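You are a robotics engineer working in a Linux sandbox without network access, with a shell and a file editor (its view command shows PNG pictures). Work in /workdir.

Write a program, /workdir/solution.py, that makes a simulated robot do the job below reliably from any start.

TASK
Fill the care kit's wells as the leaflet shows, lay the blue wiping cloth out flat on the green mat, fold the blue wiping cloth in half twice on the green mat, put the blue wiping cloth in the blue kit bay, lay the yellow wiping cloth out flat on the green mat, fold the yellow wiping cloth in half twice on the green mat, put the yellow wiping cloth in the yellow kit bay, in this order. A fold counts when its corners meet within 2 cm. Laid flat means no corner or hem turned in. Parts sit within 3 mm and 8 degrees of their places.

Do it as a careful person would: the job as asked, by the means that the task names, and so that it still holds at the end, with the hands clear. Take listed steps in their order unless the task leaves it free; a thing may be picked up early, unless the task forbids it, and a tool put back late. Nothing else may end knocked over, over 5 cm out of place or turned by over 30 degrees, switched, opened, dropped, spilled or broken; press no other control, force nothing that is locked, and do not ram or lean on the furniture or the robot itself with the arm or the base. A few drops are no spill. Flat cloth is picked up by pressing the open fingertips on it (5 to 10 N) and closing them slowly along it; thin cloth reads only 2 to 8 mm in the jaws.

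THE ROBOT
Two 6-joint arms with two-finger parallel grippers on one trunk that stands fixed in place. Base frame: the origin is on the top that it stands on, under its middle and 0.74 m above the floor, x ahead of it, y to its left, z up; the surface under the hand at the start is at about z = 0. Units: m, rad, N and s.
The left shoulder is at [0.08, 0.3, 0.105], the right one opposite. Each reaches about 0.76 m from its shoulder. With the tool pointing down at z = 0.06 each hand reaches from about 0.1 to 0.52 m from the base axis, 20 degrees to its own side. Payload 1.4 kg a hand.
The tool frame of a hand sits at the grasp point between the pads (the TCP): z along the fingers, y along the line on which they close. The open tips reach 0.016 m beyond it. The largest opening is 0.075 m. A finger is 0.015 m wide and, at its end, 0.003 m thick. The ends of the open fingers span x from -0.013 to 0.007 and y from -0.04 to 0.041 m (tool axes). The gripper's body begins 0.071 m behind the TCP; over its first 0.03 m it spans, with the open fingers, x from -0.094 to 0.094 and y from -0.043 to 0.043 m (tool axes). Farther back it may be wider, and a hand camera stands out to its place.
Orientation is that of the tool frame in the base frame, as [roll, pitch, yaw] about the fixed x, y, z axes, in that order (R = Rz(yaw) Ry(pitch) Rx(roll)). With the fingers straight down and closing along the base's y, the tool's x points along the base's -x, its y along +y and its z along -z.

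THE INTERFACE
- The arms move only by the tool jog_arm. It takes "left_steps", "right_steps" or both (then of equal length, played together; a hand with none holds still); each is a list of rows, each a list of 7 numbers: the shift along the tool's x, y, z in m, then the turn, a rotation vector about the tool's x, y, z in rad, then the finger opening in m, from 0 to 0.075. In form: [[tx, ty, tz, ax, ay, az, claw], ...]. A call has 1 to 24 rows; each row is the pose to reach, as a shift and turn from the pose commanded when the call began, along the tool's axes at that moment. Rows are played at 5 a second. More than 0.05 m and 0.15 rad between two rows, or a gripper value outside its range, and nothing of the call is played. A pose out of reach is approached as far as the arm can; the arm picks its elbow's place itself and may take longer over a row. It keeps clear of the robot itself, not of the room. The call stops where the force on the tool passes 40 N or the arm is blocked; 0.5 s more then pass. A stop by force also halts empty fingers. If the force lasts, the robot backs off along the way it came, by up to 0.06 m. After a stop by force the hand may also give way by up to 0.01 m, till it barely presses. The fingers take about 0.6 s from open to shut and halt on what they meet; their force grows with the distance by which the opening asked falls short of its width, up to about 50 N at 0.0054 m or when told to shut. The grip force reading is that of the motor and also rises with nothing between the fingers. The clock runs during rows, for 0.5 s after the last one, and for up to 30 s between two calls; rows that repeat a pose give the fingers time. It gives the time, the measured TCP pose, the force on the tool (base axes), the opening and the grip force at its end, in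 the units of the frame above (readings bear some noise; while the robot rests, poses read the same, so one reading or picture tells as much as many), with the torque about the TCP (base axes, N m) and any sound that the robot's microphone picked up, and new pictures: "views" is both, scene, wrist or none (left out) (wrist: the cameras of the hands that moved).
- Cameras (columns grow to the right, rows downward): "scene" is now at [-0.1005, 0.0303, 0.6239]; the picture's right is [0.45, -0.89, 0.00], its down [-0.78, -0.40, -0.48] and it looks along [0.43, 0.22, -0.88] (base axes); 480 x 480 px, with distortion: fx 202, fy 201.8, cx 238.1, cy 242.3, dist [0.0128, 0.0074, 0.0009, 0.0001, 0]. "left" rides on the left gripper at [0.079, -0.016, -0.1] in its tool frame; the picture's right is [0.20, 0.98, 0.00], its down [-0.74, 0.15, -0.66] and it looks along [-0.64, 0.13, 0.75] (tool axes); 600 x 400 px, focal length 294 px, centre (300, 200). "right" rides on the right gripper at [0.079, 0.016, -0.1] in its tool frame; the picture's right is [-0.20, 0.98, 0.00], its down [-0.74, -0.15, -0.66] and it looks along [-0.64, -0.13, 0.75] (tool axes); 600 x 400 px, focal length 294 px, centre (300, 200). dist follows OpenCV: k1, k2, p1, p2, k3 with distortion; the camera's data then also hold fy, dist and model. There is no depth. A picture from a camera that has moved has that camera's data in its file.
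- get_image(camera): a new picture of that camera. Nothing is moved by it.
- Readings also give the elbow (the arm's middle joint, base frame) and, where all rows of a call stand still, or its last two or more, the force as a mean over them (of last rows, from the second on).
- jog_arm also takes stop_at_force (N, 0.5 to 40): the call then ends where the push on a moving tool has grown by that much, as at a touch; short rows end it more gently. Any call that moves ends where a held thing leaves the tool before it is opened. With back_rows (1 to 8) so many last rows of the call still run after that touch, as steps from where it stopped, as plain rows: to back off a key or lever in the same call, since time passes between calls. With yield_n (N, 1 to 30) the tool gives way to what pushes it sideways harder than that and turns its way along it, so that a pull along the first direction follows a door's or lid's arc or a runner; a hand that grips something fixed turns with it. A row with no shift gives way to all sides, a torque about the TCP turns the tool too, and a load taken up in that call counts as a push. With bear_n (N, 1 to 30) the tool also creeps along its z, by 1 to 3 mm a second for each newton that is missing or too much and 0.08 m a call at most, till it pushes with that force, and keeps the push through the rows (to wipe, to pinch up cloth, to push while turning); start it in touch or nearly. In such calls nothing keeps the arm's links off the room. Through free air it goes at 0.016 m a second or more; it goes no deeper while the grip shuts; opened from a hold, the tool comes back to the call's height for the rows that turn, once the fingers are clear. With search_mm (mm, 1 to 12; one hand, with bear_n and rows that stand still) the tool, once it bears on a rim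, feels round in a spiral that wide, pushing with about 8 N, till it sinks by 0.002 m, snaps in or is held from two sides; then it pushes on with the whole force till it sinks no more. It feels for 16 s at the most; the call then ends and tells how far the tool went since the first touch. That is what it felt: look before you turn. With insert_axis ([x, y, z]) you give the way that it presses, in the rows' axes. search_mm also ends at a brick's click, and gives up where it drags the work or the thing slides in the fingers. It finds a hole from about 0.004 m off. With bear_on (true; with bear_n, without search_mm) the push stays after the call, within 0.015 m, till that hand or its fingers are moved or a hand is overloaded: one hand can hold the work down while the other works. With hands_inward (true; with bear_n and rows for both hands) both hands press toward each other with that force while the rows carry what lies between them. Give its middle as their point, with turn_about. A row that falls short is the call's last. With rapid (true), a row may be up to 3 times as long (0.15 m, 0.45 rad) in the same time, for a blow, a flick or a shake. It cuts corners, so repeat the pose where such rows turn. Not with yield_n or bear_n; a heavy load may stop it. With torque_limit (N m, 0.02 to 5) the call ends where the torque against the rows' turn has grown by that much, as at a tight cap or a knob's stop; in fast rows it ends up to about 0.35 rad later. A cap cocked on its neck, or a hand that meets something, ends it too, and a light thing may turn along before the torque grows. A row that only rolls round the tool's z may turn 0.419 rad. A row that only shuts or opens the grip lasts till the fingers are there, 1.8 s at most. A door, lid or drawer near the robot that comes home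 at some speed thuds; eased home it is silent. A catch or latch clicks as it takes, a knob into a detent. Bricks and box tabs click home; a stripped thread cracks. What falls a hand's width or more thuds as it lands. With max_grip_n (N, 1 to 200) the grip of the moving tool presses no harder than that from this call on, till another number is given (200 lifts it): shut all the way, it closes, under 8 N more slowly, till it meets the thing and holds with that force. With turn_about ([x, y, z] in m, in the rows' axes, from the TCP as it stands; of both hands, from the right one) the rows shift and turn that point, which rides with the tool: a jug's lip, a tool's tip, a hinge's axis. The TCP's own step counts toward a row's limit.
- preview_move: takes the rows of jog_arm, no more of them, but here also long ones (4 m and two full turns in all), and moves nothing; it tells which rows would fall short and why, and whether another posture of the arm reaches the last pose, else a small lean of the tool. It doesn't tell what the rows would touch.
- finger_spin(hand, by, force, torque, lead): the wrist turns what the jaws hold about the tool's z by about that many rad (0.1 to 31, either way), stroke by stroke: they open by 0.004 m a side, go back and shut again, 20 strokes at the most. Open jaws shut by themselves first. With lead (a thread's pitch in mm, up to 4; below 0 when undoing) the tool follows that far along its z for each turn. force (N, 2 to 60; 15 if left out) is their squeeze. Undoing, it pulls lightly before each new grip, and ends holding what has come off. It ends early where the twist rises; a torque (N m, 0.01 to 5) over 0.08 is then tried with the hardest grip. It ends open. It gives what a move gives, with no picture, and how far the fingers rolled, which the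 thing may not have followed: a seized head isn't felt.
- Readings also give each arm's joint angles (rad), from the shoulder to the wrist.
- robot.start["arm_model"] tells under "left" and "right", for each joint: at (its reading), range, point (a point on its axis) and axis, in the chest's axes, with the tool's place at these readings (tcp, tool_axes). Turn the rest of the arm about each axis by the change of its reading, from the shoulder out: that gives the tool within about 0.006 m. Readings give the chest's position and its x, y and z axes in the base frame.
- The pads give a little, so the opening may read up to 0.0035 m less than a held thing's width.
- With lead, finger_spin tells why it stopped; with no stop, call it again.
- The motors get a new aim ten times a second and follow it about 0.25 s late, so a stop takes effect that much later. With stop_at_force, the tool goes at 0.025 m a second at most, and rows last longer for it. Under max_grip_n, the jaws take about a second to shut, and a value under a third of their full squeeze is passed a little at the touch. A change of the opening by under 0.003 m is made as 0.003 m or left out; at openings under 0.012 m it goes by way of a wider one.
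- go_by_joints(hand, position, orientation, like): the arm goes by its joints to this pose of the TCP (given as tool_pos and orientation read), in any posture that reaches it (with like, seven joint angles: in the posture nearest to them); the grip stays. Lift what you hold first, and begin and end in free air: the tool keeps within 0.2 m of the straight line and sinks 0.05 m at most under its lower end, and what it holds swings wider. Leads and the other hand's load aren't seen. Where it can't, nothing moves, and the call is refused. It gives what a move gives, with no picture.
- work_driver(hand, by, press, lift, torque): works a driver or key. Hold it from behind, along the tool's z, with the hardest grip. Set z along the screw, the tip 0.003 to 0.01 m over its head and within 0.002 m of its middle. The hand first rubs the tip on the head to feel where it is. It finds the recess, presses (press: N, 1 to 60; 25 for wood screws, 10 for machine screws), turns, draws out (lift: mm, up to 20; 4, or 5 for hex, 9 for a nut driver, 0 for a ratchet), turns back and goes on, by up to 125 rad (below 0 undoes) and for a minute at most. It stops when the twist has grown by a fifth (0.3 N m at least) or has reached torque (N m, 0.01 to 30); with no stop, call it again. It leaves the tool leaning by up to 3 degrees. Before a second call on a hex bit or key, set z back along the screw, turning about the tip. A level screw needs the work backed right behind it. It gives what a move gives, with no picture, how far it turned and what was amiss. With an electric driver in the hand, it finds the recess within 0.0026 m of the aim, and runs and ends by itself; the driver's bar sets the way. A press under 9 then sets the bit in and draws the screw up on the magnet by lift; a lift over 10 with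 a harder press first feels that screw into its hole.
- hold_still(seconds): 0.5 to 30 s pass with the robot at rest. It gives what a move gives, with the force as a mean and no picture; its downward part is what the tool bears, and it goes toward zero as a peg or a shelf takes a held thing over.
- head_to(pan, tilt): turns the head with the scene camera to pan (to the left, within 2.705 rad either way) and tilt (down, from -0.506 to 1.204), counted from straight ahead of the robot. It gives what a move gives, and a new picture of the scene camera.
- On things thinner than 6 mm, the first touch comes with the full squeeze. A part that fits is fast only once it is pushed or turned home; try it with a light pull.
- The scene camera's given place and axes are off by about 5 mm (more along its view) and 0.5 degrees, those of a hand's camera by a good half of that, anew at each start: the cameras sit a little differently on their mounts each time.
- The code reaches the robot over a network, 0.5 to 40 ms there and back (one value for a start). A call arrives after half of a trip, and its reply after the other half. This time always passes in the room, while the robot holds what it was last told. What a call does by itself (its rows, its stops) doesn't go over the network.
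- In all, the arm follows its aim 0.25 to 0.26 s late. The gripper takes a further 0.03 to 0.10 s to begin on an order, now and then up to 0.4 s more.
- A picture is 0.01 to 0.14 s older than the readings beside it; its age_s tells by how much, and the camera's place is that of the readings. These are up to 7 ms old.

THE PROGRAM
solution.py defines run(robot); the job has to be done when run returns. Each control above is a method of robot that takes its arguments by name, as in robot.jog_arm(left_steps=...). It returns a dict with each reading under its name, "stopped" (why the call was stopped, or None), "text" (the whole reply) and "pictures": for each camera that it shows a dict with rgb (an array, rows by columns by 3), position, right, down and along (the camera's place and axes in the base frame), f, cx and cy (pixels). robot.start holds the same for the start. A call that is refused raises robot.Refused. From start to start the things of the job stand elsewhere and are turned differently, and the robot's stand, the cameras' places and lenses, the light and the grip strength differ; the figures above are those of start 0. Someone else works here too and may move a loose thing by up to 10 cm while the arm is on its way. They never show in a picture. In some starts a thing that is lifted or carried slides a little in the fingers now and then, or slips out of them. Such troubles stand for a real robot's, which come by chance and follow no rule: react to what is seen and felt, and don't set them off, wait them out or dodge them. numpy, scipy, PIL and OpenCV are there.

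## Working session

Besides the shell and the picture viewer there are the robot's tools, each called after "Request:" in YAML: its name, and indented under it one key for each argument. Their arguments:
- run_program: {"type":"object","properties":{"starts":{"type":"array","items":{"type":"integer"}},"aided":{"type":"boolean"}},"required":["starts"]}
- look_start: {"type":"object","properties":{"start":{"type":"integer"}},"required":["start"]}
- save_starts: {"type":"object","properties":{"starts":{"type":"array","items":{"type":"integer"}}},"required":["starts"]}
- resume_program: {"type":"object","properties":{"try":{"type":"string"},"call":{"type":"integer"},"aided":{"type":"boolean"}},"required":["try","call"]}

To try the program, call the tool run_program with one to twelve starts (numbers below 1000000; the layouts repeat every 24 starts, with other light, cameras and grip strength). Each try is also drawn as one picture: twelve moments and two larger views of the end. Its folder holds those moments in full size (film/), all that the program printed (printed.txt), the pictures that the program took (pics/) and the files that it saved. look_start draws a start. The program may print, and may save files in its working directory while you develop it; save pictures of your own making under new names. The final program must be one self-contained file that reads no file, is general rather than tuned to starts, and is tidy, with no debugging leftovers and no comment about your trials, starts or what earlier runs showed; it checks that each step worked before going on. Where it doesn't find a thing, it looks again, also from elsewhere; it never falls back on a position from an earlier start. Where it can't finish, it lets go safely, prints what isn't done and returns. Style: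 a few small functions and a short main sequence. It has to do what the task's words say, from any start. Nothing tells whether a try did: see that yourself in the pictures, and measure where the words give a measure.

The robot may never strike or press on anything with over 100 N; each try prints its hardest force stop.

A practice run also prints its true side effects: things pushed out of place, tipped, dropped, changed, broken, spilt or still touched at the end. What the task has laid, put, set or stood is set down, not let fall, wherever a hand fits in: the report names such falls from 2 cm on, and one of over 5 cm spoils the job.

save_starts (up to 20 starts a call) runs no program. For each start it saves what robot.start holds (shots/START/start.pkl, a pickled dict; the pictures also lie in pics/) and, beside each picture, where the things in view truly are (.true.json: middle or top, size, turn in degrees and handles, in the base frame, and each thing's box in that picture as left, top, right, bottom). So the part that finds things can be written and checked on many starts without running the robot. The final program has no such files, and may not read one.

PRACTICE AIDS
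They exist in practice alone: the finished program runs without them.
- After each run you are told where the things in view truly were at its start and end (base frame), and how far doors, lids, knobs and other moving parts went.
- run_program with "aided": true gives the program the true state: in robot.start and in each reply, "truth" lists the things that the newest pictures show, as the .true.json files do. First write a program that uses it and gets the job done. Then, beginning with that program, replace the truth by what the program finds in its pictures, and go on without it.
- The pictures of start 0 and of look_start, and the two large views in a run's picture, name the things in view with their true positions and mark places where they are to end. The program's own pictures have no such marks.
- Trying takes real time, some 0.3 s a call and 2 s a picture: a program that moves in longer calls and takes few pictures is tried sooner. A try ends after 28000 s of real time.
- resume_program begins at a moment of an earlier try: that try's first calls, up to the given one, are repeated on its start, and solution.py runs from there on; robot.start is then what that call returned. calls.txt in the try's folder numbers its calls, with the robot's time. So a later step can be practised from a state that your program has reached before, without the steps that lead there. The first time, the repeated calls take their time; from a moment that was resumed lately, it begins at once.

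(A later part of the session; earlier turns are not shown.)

Request:
run_program:
  starts: [55,56,57,58,59,60,61,62,63,64,65,66]
  aided: true

```text
start 55: the program ran to its end; ended at 2196 s after 1459 calls; force stops 0; side effects: none; picture: runs/071_start55/film.png
truly, at the start (base frame, m): cleaner bottle middle [0.239, 0.341, 0.057], turned 65.0 degrees; defoamer bottle middle [0.237, 0.204, 0.045], turned 78.0 degrees; test strip tube middle [0.347, 0.379, 0.039], turned 79.0 degrees; grease pot middle [0.364, 0.294, 0.024], turned 70.0 degrees; drain stopper middle [0.373, 0.215, 0.022], turned 78.0 degrees; fuse case middle [0.293, 0.231, 0.025], turned 115.0 degrees; hand brush middle [0.208, 0.138, 0.024], turned 114.0 degrees; wiping cloth middle [0.378, -0.049, 0.019], its own corners [[0.423, -0.158, 0.024], [0.366, -0.081, 0.001], [0.276, 0.072, 0.003], [0.41, -0.138, 0.039]], 25% lying open; blue kit bay top [0.412, 0.555, 0.004], turned 90.0 degrees; wiping cloth middle [0.166, -0.065, 0.016], its own corners [[0.281, -0.098, 0.003], [0.185, -0.076, 0.001], [0.16, 0.085, 0.011], [0.046, -0.073, 0.003]], 30% lying open; yellow kit bay top [0.218, 0.555, 0.004], turned 90.0 degrees; care kit tray middle [0.315, 0.597, 0.012], turned 90.0 degrees
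truly, at the end (base frame, m): cleaner bottle middle [0.152, 0.696, 0.059], turned 114.0 degrees; defoamer bottle middle [0.211, 0.696, 0.047], turned 118.0 degrees; test strip tube middle [0.262, 0.697, 0.041], turned 88.0 degrees; grease pot middle [0.321, 0.696, 0.026], turned 110.0 degrees; drain stopper middle [0.386, 0.696, 0.024], turned 168.0 degrees; fuse case middle [0.439, 0.697, 0.027], turned 91.0 degrees; hand brush middle [0.487, 0.697, 0.026], turned 90.0 degrees; wiping cloth middle [0.332, 0.233, 0.004], its own corners [[0.447, 0.093, 0.008], [0.487, 0.353, 0.003], [0.205, 0.394, 0.011], [0.176, 0.112, 0.013]], 96% lying open; green mat top [0.335, 0.25, 0.002], turned 90.0 degrees; blue kit bay top [0.412, 0.555, 0.004], turned 90.0 degrees; wiping cloth middle [0.166, -0.065, 0.016], its own corners [[0.281, -0.098, 0.003], [0.185, -0.076, 0.001], [0.157, 0.088, 0.003], [0.046, -0.073, 0.004]], 30% lying open; yellow kit bay top [0.218, 0.555, 0.004], turned 90.0 degrees; care kit tray middle [0.315, 0.597, 0.012], turned 90.0 degrees

start 56: the program ran to its end; ended at 1992 s after 1272 calls; force stops 0; side effects: none; picture: runs/071_start56/film.png
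truly, at the start (base frame, m): cleaner bottle middle [0.239, 0.323, 0.057], turned 85.0 degrees; defoamer bottle middle [0.219, 0.238, 0.045], turned 97.0 degrees; test strip tube middle [0.304, 0.307, 0.039], turned 105.0 degrees; grease pot middle [0.378, 0.359, 0.024], turned 119.0 degrees; drain stopper middle [0.439, 0.16, 0.022], turned 70.0 degrees; fuse case middle [0.411, 0.249, 0.025], turned 114.0 degrees; hand brush middle [0.323, 0.162, 0.024], turned 79.0 degrees; wiping cloth middle [0.378, -0.049, 0.019], its own corners [[0.423, -0.158, 0.024], [0.366, -0.081, 0.001], [0.276, 0.072, 0.003], [0.41, -0.138, 0.039]], 25% lying open; green mat top [0.335, 0.25, 0.002], turned 90.0 degrees; blue kit bay top [0.412, 0.555, 0.004], turned 90.0 degrees; wiping cloth middle [0.166, -0.065, 0.016], its own corners [[0.281, -0.098, 0.003], [0.185, -0.076, 0.001], [0.16, 0.085, 0.011], [0.046, -0.073, 0.003]], 30% lying open; yellow kit bay top [0.218, 0.555, 0.004], turned 90.0 degrees; care kit tray middle [0.315, 0.597, 0.012], turned 90.0 degrees
truly, at the end (base frame, m): cleaner bottle middle [0.152, 0.696, 0.059], turned 135.0 degrees; defoamer bottle middle [0.211, 0.697, 0.047], turned 112.0 degrees; test strip tube middle [0.261, 0.696, 0.041], turned 135.0 degrees; grease pot middle [0.321, 0.696, 0.026], turned 149.0 degrees; drain stopper middle [0.386, 0.696, 0.024], turned 119.0 degrees; fuse case middle [0.438, 0.697, 0.027], turned 90.0 degrees; hand brush middle [0.487, 0.697, 0.026], turned 90.0 degrees; wiping cloth middle [0.423, 0.565, 0.008], its own corners [[0.496, 0.499, 0.008], [0.497, 0.498, 0.009], [0.494, 0.503, 0.022], [0.499, 0.504, 0.008]], 26% lying open; green mat top [0.335, 0.25, 0.002], turned 90.0 degrees; blue kit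 bay top [0.412, 0.555, 0.004], turned 90.0 degrees; wiping cloth middle [0.23, 0.569, 0.009], its own corners [[0.309, 0.505, 0.011], [0.312, 0.519, 0.009], [0.311, 0.515, 0.005], [0.309, 0.508, 0.012]], 26% lying open; yellow kit bay top [0.218, 0.555, 0.004], turned 90.0 degrees; care kit tray middle [0.315, 0.597, 0.012], turned 90.0 degrees; leaflet middle [-0.085, 0.63, 0.133], turned 88.0 degrees

start 57: the program ran to its end; ended at 1271 s after 820 calls; force stops 0; side effects: none; picture: runs/071_start57/film.png
truly, at the start (base frame, m): cleaner bottle middle [0.241, 0.387, 0.057], turned 71.0 degrees; defoamer bottle middle [0.204, 0.201, 0.045], turned 67.0 degrees; test strip tube middle [0.341, 0.293, 0.039], turned 94.0 degrees; grease pot middle [0.396, 0.358, 0.024], turned 66.0 degrees; drain stopper middle [0.383, 0.237, 0.022], turned 88.0 degrees; fuse case middle [0.238, 0.317, 0.025], turned 95.0 degrees; hand brush middle [0.386, 0.116, 0.024], turned 90.0 degrees; wiping cloth middle [0.378, -0.049, 0.019], its own corners [[0.423, -0.158, 0.024], [0.366, -0.081, 0.001], [0.276, 0.072, 0.003], [0.41, -0.138, 0.039]], 25% lying open; green mat top [0.335, 0.25, 0.002], turned 90.0 degrees; blue kit bay top [0.412, 0.555, 0.004], turned 90.0 degrees; wiping cloth middle [0.166, -0.065, 0.016], its own corners [[0.281, -0.098, 0.003], [0.185, -0.076, 0.001], [0.16, 0.085, 0.011], [0.046, -0.073, 0.003]], 30% lying open; yellow kit bay top [0.218, 0.555, 0.004], turned 90.0 degrees; care kit tray middle [0.315, 0.597, 0.012], turned 90.0 degrees
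truly, at the end (base frame, m): cleaner bottle middle [0.152, 0.696, 0.059], turned 120.0 degrees; defoamer bottle middle [0.212, 0.697, 0.047], turned 89.0 degrees; test strip tube middle [0.263, 0.697, 0.041], turned 124.0 degrees; grease pot middle [0.321, 0.696, 0.026], turned 97.0 degrees; drain stopper middle [0.386, 0.696, 0.024], turned 128.0 degrees; fuse case middle [0.439, 0.697, 0.027], turned 91.0 degrees; hand brush middle [0.487, 0.697, 0.026], turned 91.0 degrees; wiping cloth middle [0.426, 0.566, 0.008], its own corners [[0.503, 0.505, 0.005], [0.505, 0.506, 0.011], [0.504, 0.503, 0.01], [0.502, 0.505, 0.007]], 26% lying open; green mat top [0.335, 0.25, 0.002], turned 90.0 degrees; blue kit bay top [0.412, 0.555, 0.004], turned 90.0 degrees; wiping cloth middle [0.23, 0.569, 0.009], its own corners [[0.308, 0.511, 0.007], [0.312, 0.513, 0.015], [0.312, 0.513, 0.019], [0.308, 0.512, 0.005]], 26% lying open; yellow kit bay top [0.218, 0.555, 0.004], turned 90.0 degrees; care kit tray middle [0.315, 0.597, 0.012], turned 90.0 degrees

start 58: the program ran to its end; ended at 1449 s after 992 calls; force stops 0; side effects: none; picture: runs/071_start58/film.png
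truly, at the start (base frame, m): cleaner bottle middle [0.24, 0.381, 0.057], turned 94.0 degrees; defoamer bottle middle [0.247, 0.196, 0.045], turned 87.0 degrees; test strip tube middle [0.345, 0.381, 0.039], turned 108.0 degrees; grease pot middle [0.389, 0.294, 0.024], turned 62.0 degrees; drain stopper middle [0.231, 0.297, 0.022], turned 107.0 degrees; fuse case middle [0.317, 0.25, 0.025], turned 80.0 degrees; hand brush middle [0.376, 0.197, 0.024], turned 111.0 degrees; wiping cloth middle [0.378, -0.049, 0.019], its own corners [[0.423, -0.158, 0.024], [0.366, -0.081, 0.001], [0.276, 0.072, 0.003], [0.41, -0.138, 0.039]], 25% lying open; wiping cloth middle [0.166, -0.065, 0.016], its own corners [[0.281, -0.098, 0.003], [0.185, -0.076, 0.001], [0.16, 0.085, 0.011], [0.046, -0.073, 0.003]], 30% lying open; yellow kit bay top [0.218, 0.555, 0.004], turned 90.0 degrees; care kit tray middle [0.315, 0.597, 0.012], turned 90.0 degrees
truly, at the end (base frame, m): cleaner bottle middle [0.152, 0.697, 0.059], turned 144.0 degrees; defoamer bottle middle [0.211, 0.696, 0.047], turned 148.0 degrees; test strip tube middle [0.262, 0.696, 0.041], turned 118.0 degrees; grease pot middle [0.321, 0.696, 0.026], turned 112.0 degrees; drain stopper middle [0.386, 0.696, 0.024], turned 57.0 degrees; fuse case middle [0.439, 0.697, 0.027], turned 90.0 degrees; hand brush middle [0.487, 0.697, 0.026], turned 90.0 degrees; wiping cloth middle [0.422, 0.567, 0.009], its own corners [[0.495, 0.492, 0.007], [0.5, 0.517, 0.007], [0.493, 0.508, 0.016], [0.496, 0.492, 0.005]], 27% lying open; green mat top [0.335, 0.25, 0.002], turned 90.0 degrees; blue kit bay top [0.412, 0.555, 0.004], turned 90.0 degrees; wiping cloth middle [0.234, 0.575, 0.01], its own corners [[0.312, 0.525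, 0.016], [0.311, 0.53, 0.027], [0.314, 0.526, 0.029], [0.312, 0.529, 0.024]], 25% lying open; yellow kit bay top [0.218, 0.555, 0.004], turned 90.0 degrees; care kit tray middle [0.315, 0.597, 0.012], turned 90.0 degrees; leaflet middle [-0.022, 0.652, 0.133], turned 91.0 degrees

start 59: the program ran to its end; ended at 1406 s after 942 calls; force stops 0; side effects: none; picture: runs/071_start59/film.png
truly, at the start (base frame, m): cleaner bottle middle [0.221, 0.368, 0.057], turned 102.0 degrees; defoamer bottle middle [0.23, 0.115, 0.045], turned 75.0 degrees; test strip tube middle [0.367, 0.28, 0.039], turned 68.0 degrees; grease pot middle [0.382, 0.368, 0.024], turned 64.0 degrees; drain stopper middle [0.429, 0.234, 0.022], turned 75.0 degrees; fuse case middle [0.29, 0.229, 0.025], turned 103.0 degrees; hand brush middle [0.222, 0.221, 0.024], turned 119.0 degrees; wiping cloth middle [0.378, -0.049, 0.019], its own corners [[0.423, -0.158, 0.024], [0.366, -0.081, 0.001], [0.276, 0.072, 0.003], [0.41, -0.138, 0.039]], 25% lying open; green mat top [0.335, 0.25, 0.002], turned 90.0 degrees; blue kit bay top [0.412, 0.555, 0.004], turned 90.0 degrees; wiping cloth middle [0.166, -0.065, 0.016], its own corners [[0.281, -0.098, 0.003], [0.185, -0.076, 0.001], [0.16, 0.085, 0.011], [0.046, -0.073, 0.003]], 30% lying open; yellow kit bay top [0.218, 0.555, 0.004], turned 90.0 degrees; care kit tray middle [0.315, 0.597, 0.012], turned 90.0 degrees
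truly, at the end (base frame, m): cleaner bottle middle [0.152, 0.696, 0.059], turned 132.0 degrees; defoamer bottle middle [0.211, 0.696, 0.047], turned 158.0 degrees; test strip tube middle [0.261, 0.697, 0.041], turned 98.0 degrees; grease pot middle [0.321, 0.696, 0.026], turned 94.0 degrees; drain stopper middle [0.385, 0.697, 0.024], turned 116.0 degrees; fuse case middle [0.439, 0.698, 0.027], turned 90.0 degrees; hand brush middle [0.487, 0.698, 0.026], turned 90.0 degrees; wiping cloth middle [0.429, 0.57, 0.011], its own corners [[0.506, 0.512, 0.015], [0.497, 0.503, 0.011], [0.503, 0.503, 0.014], [0.501, 0.507, 0.02]], 25% lying open; green mat top [0.335, 0.25, 0.002], turned 90.0 degrees; blue kit bay top [0.412, 0.555, 0.004], turned 90.0 degrees; wiping cloth middle [0.219, 0.568, 0.009], its own corners [[0.288, 0.501, 0.007], [0.288, 0.5, 0.01], [0.29, 0.495, 0.013], [0.287, 0.508, 0.026]], 25% lying open; yellow kit bay top [0.218, 0.555, 0.004], turned 90.0 degrees; care kit tray middle [0.315, 0.597, 0.012], turned 90.0 degrees; leaflet middle [-0.053, 0.665, 0.133], turned 75.0 degrees

start 60: the program ran to its end; ended at 1962 s after 1239 calls; force stops 0; side effects: none; picture: runs/071_start60/film.png
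truly, at the start (base frame, m): cleaner bottle middle [0.237, 0.323, 0.057], turned 104.0 degrees; defoamer bottle middle [0.231, 0.173, 0.045], turned 120.0 degrees; test strip tube middle [0.304, 0.337, 0.039], turned 88.0 degrees; grease pot middle [0.383, 0.36, 0.024], turned 110.0 degrees; drain stopper middle [0.397, 0.173, 0.022], turned 124.0 degrees; fuse case middle [0.282, 0.238, 0.025], turned 66.0 degrees; hand brush middle [0.229, 0.097, 0.024], turned 79.0 degrees; wiping cloth middle [0.378, -0.049, 0.019], its own corners [[0.423, -0.158, 0.024], [0.366, -0.081, 0.001], [0.276, 0.072, 0.003], [0.41, -0.138, 0.039]], 25% lying open; green mat top [0.335, 0.25, 0.002], turned 90.0 degrees; wiping cloth middle [0.166, -0.065, 0.016], its own corners [[0.281, -0.098, 0.003], [0.185, -0.076, 0.001], [0.16, 0.085, 0.011], [0.046, -0.073, 0.003]], 30% lying open; yellow kit bay top [0.218, 0.555, 0.004], turned 90.0 degrees; care kit tray middle [0.315, 0.597, 0.012], turned 90.0 degrees
truly, at the end (base frame, m): cleaner bottle middle [0.151, 0.697, 0.059], turned 154.0 degrees; test strip tube middle [0.262, 0.696, 0.041], turned 108.0 degrees; grease pot middle [0.321, 0.696, 0.026], turned 131.0 degrees; drain stopper middle [0.386, 0.696, 0.024], turned 174.0 degrees; fuse case middle [0.44, 0.696, 0.027], turned 90.0 degrees; hand brush middle [0.487, 0.697, 0.026], turned 90.0 degrees; wiping cloth middle [0.431, 0.568, 0.01], its own corners [[0.506, 0.517, 0.024], [0.505, 0.518, 0.025], [0.504, 0.508, 0.024], [0.506, 0.512, 0.028]], 26% lying open; green mat top [0.335, 0.25, 0.002], turned 90.0 degrees; blue kit bay top [0.412, 0.555, 0.004], turned 90.0 degrees; wiping cloth middle [0.334, 0.25, 0.005], its own corners [[0.488, 0.386, 0.003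], [0.454, 0.104, 0.003], [0.18, 0.135, 0.008], [0.21, 0.389, 0.015]], 95% lying open; care kit tray middle [0.315, 0.597, 0.012], turned 90.0 degrees; parts box middle [-0.172, 0.12, 0.038], turned 93.0 degrees; parts box middle [-0.172, -0.01, 0.03], turned 88.0 degrees; parts box middle [-0.172, 0.25, 0.045], turned 91.0 degrees; leaflet middle [-0.08, 0.674, 0.133], turned 103.0 degrees; parts box middle [-0.172, -0.14, 0.045], turned 90.0 degrees

start 61: the program ran to its end; ended at 2102 s after 1338 calls; force stops 0; side effects: none; picture: runs/071_start61/film.png
truly, at the start (base frame, m): defoamer bottle middle [0.24, 0.149, 0.045], turned 72.0 degrees; test strip tube middle [0.397, 0.371, 0.039], turned 117.0 degrees; grease pot middle [0.332, 0.392, 0.024], turned 68.0 degrees; drain stopper middle [0.227, 0.22, 0.022], turned 117.0 degrees; fuse case middle [0.326, 0.24, 0.025], turned 125.0 degrees; hand brush middle [0.303, 0.144, 0.024], turned 109.0 degrees; wiping cloth middle [0.378, -0.049, 0.019], its own corners [[0.423, -0.158, 0.024], [0.366, -0.081, 0.001], [0.276, 0.072, 0.003], [0.41, -0.138, 0.039]], 25% lying open; green mat top [0.335, 0.25, 0.002], turned 90.0 degrees; blue kit bay top [0.412, 0.555, 0.004], turned 90.0 degrees; wiping cloth middle [0.166, -0.065, 0.016], its own corners [[0.281, -0.098, 0.003], [0.185, -0.076, 0.001], [0.16, 0.085, 0.011], [0.046, -0.073, 0.003]], 30% lying open; yellow kit bay top [0.218, 0.555, 0.004], turned 90.0 degrees; care kit tray middle [0.315, 0.597, 0.012], turned 90.0 degrees
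truly, at the end (base frame, m): cleaner bottle middle [0.152, 0.696, 0.059], turned 127.0 degrees; defoamer bottle middle [0.211, 0.696, 0.047], turned 122.0 degrees; test strip tube middle [0.262, 0.696, 0.041], turned 137.0 degrees; grease pot middle [0.321, 0.696, 0.026], turned 88.0 degrees; drain stopper middle [0.386, 0.696, 0.024], turned 127.0 degrees; fuse case middle [0.439, 0.698, 0.027], turned 90.0 degrees; hand brush middle [0.487, 0.696, 0.026], turned 91.0 degrees; wiping cloth middle [0.407, 0.234, 0.007], its own corners [[0.456, 0.089, 0.01], [0.456, 0.088, 0.009], [0.495, 0.372, 0.003], [0.495, 0.355, 0.005]], 48% lying open; green mat top [0.335, 0.25, 0.002], turned 90.0 degrees; blue kit bay top [0.412, 0.555, 0.004], turned 90.0 degrees; wiping cloth middle [0.166, -0.065, 0.016], its own corners [[0.281, -0.099, 0.004], [0.185, -0.076, 0.001], [0.161, 0.085, 0.003], [0.045, -0.072, 0.004]], 30% lying open; yellow kit bay top [0.218, 0.555, 0.004], turned 90.0 degrees

start 62: the program ran to its end; ended at 1855 s after 1235 calls; force stops 0; side effects: none; picture: runs/071_start62/film.png
truly, at the start (base frame, m): cleaner bottle middle [0.357, 0.299, 0.057], turned 96.0 degrees; defoamer bottle middle [0.182, 0.178, 0.045], turned 90.0 degrees; test strip tube middle [0.283, 0.291, 0.039], turned 82.0 degrees; grease pot middle [0.281, 0.388, 0.024], turned 114.0 degrees; drain stopper middle [0.252, 0.151, 0.022], turned 113.0 degrees; fuse case middle [0.386, 0.374, 0.025], turned 84.0 degrees; hand brush middle [0.423, 0.165, 0.024], turned 85.0 degrees; wiping cloth middle [0.378, -0.049, 0.019], its own corners [[0.423, -0.158, 0.024], [0.366, -0.081, 0.001], [0.276, 0.072, 0.003], [0.41, -0.138, 0.039]], 25%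 lying open; green mat top [0.335, 0.25, 0.002], turned 90.0 degrees; blue kit bay top [0.412, 0.555, 0.004], turned 90.0 degrees; wiping cloth middle [0.166, -0.065, 0.016], its own corners [[0.281, -0.098, 0.003], [0.185, -0.076, 0.001], [0.16, 0.085, 0.011], [0.046, -0.073, 0.003]], 30% lying open; yellow kit bay top [0.218, 0.555, 0.004], turned 90.0 degrees; care kit tray middle [0.315, 0.597, 0.012], turned 90.0 degrees
truly, at the end (base frame, m): cleaner bottle middle [0.152, 0.696, 0.059], turned -154.0 degrees; defoamer bottle middle [0.211, 0.697, 0.047], turned 122.0 degrees; test strip tube middle [0.263, 0.697, 0.041], turned 110.0 degrees; grease pot middle [0.321, 0.696, 0.026], turned 135.0 degrees; drain stopper middle [0.386, 0.697, 0.024], turned 163.0 degrees; fuse case middle [0.44, 0.696, 0.027], turned 90.0 degrees; hand brush middle [0.487, 0.697, 0.026], turned 90.0 degrees; wiping cloth middle [0.424, 0.561, 0.009], its own corners [[0.498, 0.499, 0.007], [0.502, 0.502, 0.016], [0.5, 0.498, 0.018], [0.492, 0.494, 0.015]], 26% lying open; green mat top [0.335, 0.25, 0.002], turned 90.0 degrees; blue kit bay top [0.412, 0.555, 0.004], turned 90.0 degrees; wiping cloth middle [0.214, 0.549, 0.01], its own corners [[0.274, 0.472, 0.005], [0.281, 0.481, 0.018], [0.28, 0.469, 0.009], [0.272, 0.478, 0.007]], 26% lying open; yellow kit bay top [0.218, 0.555, 0.004], turned 90.0 degrees; care kit tray middle [0.315, 0.597, 0.012], turned 90.0 degrees; leaflet middle [-0.04, 0.64, 0.133], turned 103.0 degrees

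start 63: the program ran to its end; ended at 1937 s after 1275 calls; force stops 0; side effects: wj cloth blue is still touched; picture: runs/071_start63/film.png
truly, at the start (base frame, m): cleaner bottle middle [0.228, 0.336, 0.057], turned 86.0 degrees; defoamer bottle middle [0.192, 0.179, 0.045], turned 91.0 degrees; test strip tube middle [0.298, 0.317, 0.039], turned 83.0 degrees; grease pot middle [0.303, 0.384, 0.024], turned 98.0 degrees; drain stopper middle [0.384, 0.236, 0.022], turned 78.0 degrees; fuse case middle [0.383, 0.306, 0.025], turned 87.0 degrees; hand brush middle [0.284, 0.115, 0.024], turned 71.0 degrees; wiping cloth middle [0.378, -0.049, 0.019], its own corners [[0.423, -0.158, 0.024], [0.366, -0.081, 0.001], [0.276, 0.072, 0.003], [0.41, -0.138, 0.039]], 25% lying open; green mat top [0.335, 0.25, 0.002], turned 90.0 degrees; blue kit bay top [0.412, 0.555, 0.004], turned 90.0 degrees; wiping cloth middle [0.166, -0.065, 0.016], its own corners [[0.281, -0.098, 0.003], [0.185, -0.076, 0.001], [0.16, 0.085, 0.011], [0.046, -0.073, 0.003]], 30% lying open; yellow kit bay top [0.218, 0.555, 0.004], turned 90.0 degrees; care kit tray middle [0.315, 0.597, 0.012], turned 90.0 degrees
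truly, at the end (base frame, m): cleaner bottle middle [0.152, 0.696, 0.059], turned 126.0 degrees; defoamer bottle middle [0.21, 0.696, 0.047], turned -161.0 degrees; test strip tube middle [0.262, 0.696, 0.041], turned 111.0 degrees; grease pot middle [0.321, 0.696, 0.026], turned 109.0 degrees; drain stopper middle [0.386, 0.696, 0.024], turned 47.0 degrees; fuse case middle [0.44, 0.696, 0.027], turned 90.0 degrees; hand brush middle [0.486, 0.696, 0.026], turned 90.0 degrees; wiping cloth middle [0.412, 0.166, 0.01], its own corners [[0.461, 0.097, 0.005], [0.456, 0.096, 0.005], [0.485, 0.098, 0.003], [0.501, 0.091, 0.014]], 29% lying open; green mat top [0.335, 0.25, 0.002], turned 90.0 degrees; blue kit bay top [0.412, 0.555, 0.004], turned 90.0 degrees; wiping cloth middle [0.165, -0.068, 0.016], its own corners [[0.283, -0.106, 0.004], [0.185, -0.076, 0.001], [0.158, 0.081, 0.003], [0.043, -0.075, 0.004]], 31% lying open; yellow kit bay top [0.218, 0.555, 0.004], turned 90.0 degrees
  r = _umath_linalg.det(a, signature=signature)

start 64: the program ran to its end; ended at 1892 s after 1251 calls; force stops 0; side effects: none; picture: runs/071_start64/film.png
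truly, at the start (base frame, m): cleaner bottle middle [0.233, 0.323, 0.057], turned 92.0 degrees; defoamer bottle middle [0.231, 0.234, 0.045], turned 75.0 degrees; test strip tube middle [0.318, 0.317, 0.039], turned 90.0 degrees; grease pot middle [0.376, 0.305, 0.024], turned 97.0 degrees; drain stopper middle [0.382, 0.13, 0.022], turned 101.0 degrees; fuse case middle [0.375, 0.211, 0.025], turned 81.0 degrees; hand brush middle [0.266, 0.152, 0.024], turned 66.0 degrees; wiping cloth middle [0.378, -0.049, 0.019], its own corners [[0.423, -0.158, 0.024], [0.366, -0.081, 0.001], [0.276, 0.072, 0.003], [0.41, -0.138, 0.039]], 25% lying open; green mat top [0.335, 0.25, 0.002], turned 90.0 degrees; blue kit bay top [0.412, 0.555, 0.004], turned 90.0 degrees; wiping cloth middle [0.166, -0.065, 0.016], its own corners [[0.281, -0.098, 0.003], [0.185, -0.076, 0.001], [0.16, 0.085, 0.011], [0.046, -0.073, 0.003]], 30% lying open; yellow kit bay top [0.218, 0.555, 0.004], turned 90.0 degrees; care kit tray middle [0.315, 0.597, 0.012], turned 90.0 degrees
truly, at the end (base frame, m): cleaner bottle middle [0.152, 0.696, 0.059], turned 142.0 degrees; defoamer bottle middle [0.211, 0.697, 0.047], turned 97.0 degrees; test strip tube middle [0.262, 0.696, 0.041], turned 120.0 degrees; grease pot middle [0.321, 0.696, 0.026], turned 137.0 degrees; drain stopper middle [0.386, 0.696, 0.024], turned -179.0 degrees; fuse case middle [0.439, 0.697, 0.027], turned 90.0 degrees; hand brush middle [0.487, 0.697, 0.026], turned 90.0 degrees; wiping cloth middle [0.416, 0.557, 0.009], its own corners [[0.481, 0.494, 0.015], [0.479, 0.489, 0.015], [0.479, 0.476, 0.015], [0.48, 0.475, 0.009]], 26% lying open; green mat top [0.335, 0.25, 0.002], turned 90.0 degrees; blue kit bay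 top [0.412, 0.555, 0.004], turned 90.0 degrees; wiping cloth middle [0.211, 0.555, 0.009], its own corners [[0.28, 0.482, 0.012], [0.281, 0.485, 0.012], [0.276, 0.486, 0.017], [0.271, 0.48, 0.005]], 26% lying open; yellow kit bay top [0.218, 0.555, 0.004], turned 90.0 degrees; care kit tray middle [0.315, 0.597, 0.012], turned 90.0 degrees; leaflet middle [-0.039, 0.677, 0.133], turned 77.0 degrees

start 65: the program ran to its end; ended at 2038 s after 1287 calls; force stops 0; side effects: none; picture: runs/071_start65/film.png
truly, at the start (base frame, m): cleaner bottle middle [0.245, 0.32, 0.057], turned 98.0 degrees; defoamer bottle middle [0.213, 0.178, 0.045], turned 66.0 degrees; test strip tube middle [0.268, 0.379, 0.039], turned 56.0 degrees; grease pot middle [0.383, 0.327, 0.024], turned 115.0 degrees; drain stopper middle [0.367, 0.22, 0.022], turned 86.0 degrees; fuse case middle [0.286, 0.237, 0.025], turned 112.0 degrees; hand brush middle [0.284, 0.142, 0.024], turned 111.0 degrees; wiping cloth middle [0.378, -0.049, 0.019], its own corners [[0.423, -0.158, 0.024], [0.366, -0.081, 0.001], [0.276, 0.072, 0.003], [0.41, -0.138, 0.039]], 25% lying open; green mat top [0.335, 0.25, 0.002], turned 90.0 degrees; blue kit bay top [0.412, 0.555, 0.004], turned 90.0 degrees; wiping cloth middle [0.166, -0.065, 0.016], its own corners [[0.281, -0.098, 0.003], [0.185, -0.076, 0.001], [0.16, 0.085, 0.011], [0.046, -0.073, 0.003]], 30% lying open; yellow kit bay top [0.218, 0.555, 0.004], turned 90.0 degrees; care kit tray middle [0.315, 0.597, 0.012], turned 90.0 degrees
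truly, at the end (base frame, m): cleaner bottle middle [0.152, 0.696, 0.059], turned 152.0 degrees; defoamer bottle middle [0.211, 0.697, 0.047], turned 108.0 degrees; test strip tube middle [0.262, 0.696, 0.041], turned 65.0 degrees; grease pot middle [0.321, 0.696, 0.026], turned 156.0 degrees; drain stopper middle [0.386, 0.696, 0.024], turned 166.0 degrees; fuse case middle [0.438, 0.697, 0.027], turned 90.0 degrees; hand brush middle [0.486, 0.697, 0.026], turned 90.0 degrees; wiping cloth middle [0.429, 0.554, 0.01], its own corners [[0.504, 0.477, 0.011], [0.494, 0.477, 0.01], [0.492, 0.483, 0.01], [0.494, 0.497, 0.021]], 25% lying open; green mat top [0.335, 0.25, 0.002], turned 90.0 degrees; blue kit bay top [0.412, 0.555, 0.004], turned 90.0 degrees; wiping cloth middle [0.229, 0.568, 0.009], its own corners [[0.306, 0.509, 0.005], [0.303, 0.507, 0.006], [0.303, 0.497, 0.006], [0.299, 0.508, 0.026]], 26% lying open; yellow kit bay top [0.218, 0.555, 0.004], turned 90.0 degrees; care kit tray middle [0.315, 0.597, 0.012], turned 90.0 degrees; leaflet middle [-0.038, 0.631, 0.133], turned 88.0 degrees

start 66: the program ran to its end; ended at 1384 s after 913 calls; force stops 0; side effects: none; picture: runs/071_start66/film.png
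truly, at the start (base frame, m): cleaner bottle middle [0.23, 0.322, 0.057], turned 116.0 degrees; defoamer bottle middle [0.232, 0.109, 0.045], turned 93.0 degrees; test strip tube middle [0.315, 0.313, 0.039], turned 76.0 degrees; grease pot middle [0.411, 0.335, 0.024], turned 122.0 degrees; drain stopper middle [0.423, 0.214, 0.022], turned 72.0 degrees; fuse case middle [0.307, 0.232, 0.025], turned 113.0 degrees; hand brush middle [0.383, 0.102, 0.024], turned 86.0 degrees; wiping cloth middle [0.378, -0.049, 0.019], its own corners [[0.423, -0.158, 0.024], [0.366, -0.081, 0.001], [0.276, 0.072, 0.003], [0.41, -0.138, 0.039]], 25% lying open; blue kit bay top [0.412, 0.555, 0.004], turned 90.0 degrees; wiping cloth middle [0.166, -0.065, 0.016], its own corners [[0.281, -0.098, 0.003], [0.185, -0.076, 0.001], [0.16, 0.085, 0.011], [0.046, -0.073, 0.003]], 30% lying open; yellow kit bay top [0.218, 0.555, 0.004], turned 90.0 degrees; care kit tray middle [0.315, 0.597, 0.012], turned 90.0 degrees
truly, at the end (base frame, m): cleaner bottle middle [0.153, 0.696, 0.059], turned 166.0 degrees; defoamer bottle middle [0.211, 0.696, 0.047], turned 175.0 degrees; test strip tube middle [0.261, 0.696, 0.041], turned 106.0 degrees; grease pot middle [0.321, 0.696, 0.026], turned 162.0 degrees; drain stopper middle [0.385, 0.697, 0.024], turned 112.0 degrees; fuse case middle [0.438, 0.697, 0.027], turned 90.0 degrees; hand brush middle [0.487, 0.696, 0.026], turned 90.0 degrees; wiping cloth middle [0.43, 0.575, 0.01], its own corners [[0.506, 0.522, 0.02], [0.506, 0.525, 0.022], [0.506, 0.517, 0.025], [0.513, 0.527, 0.026]], 25% lying open; green mat top [0.335, 0.25, 0.002], turned 90.0 degrees; blue kit bay top [0.412, 0.555, 0.004], turned 90.0 degrees; wiping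 cloth middle [0.196, 0.541, 0.012], its own corners [[0.233, 0.459, 0.037], [0.234, 0.458, 0.03], [0.235, 0.463, 0.022], [0.238, 0.461, 0.024]], 25% lying open; yellow kit bay top [0.218, 0.555, 0.004], turned 90.0 degrees; care kit tray middle [0.315, 0.597, 0.012], turned 90.0 degrees; leaflet middle [-0.05, 0.669, 0.133], turned 97.0 degrees
```

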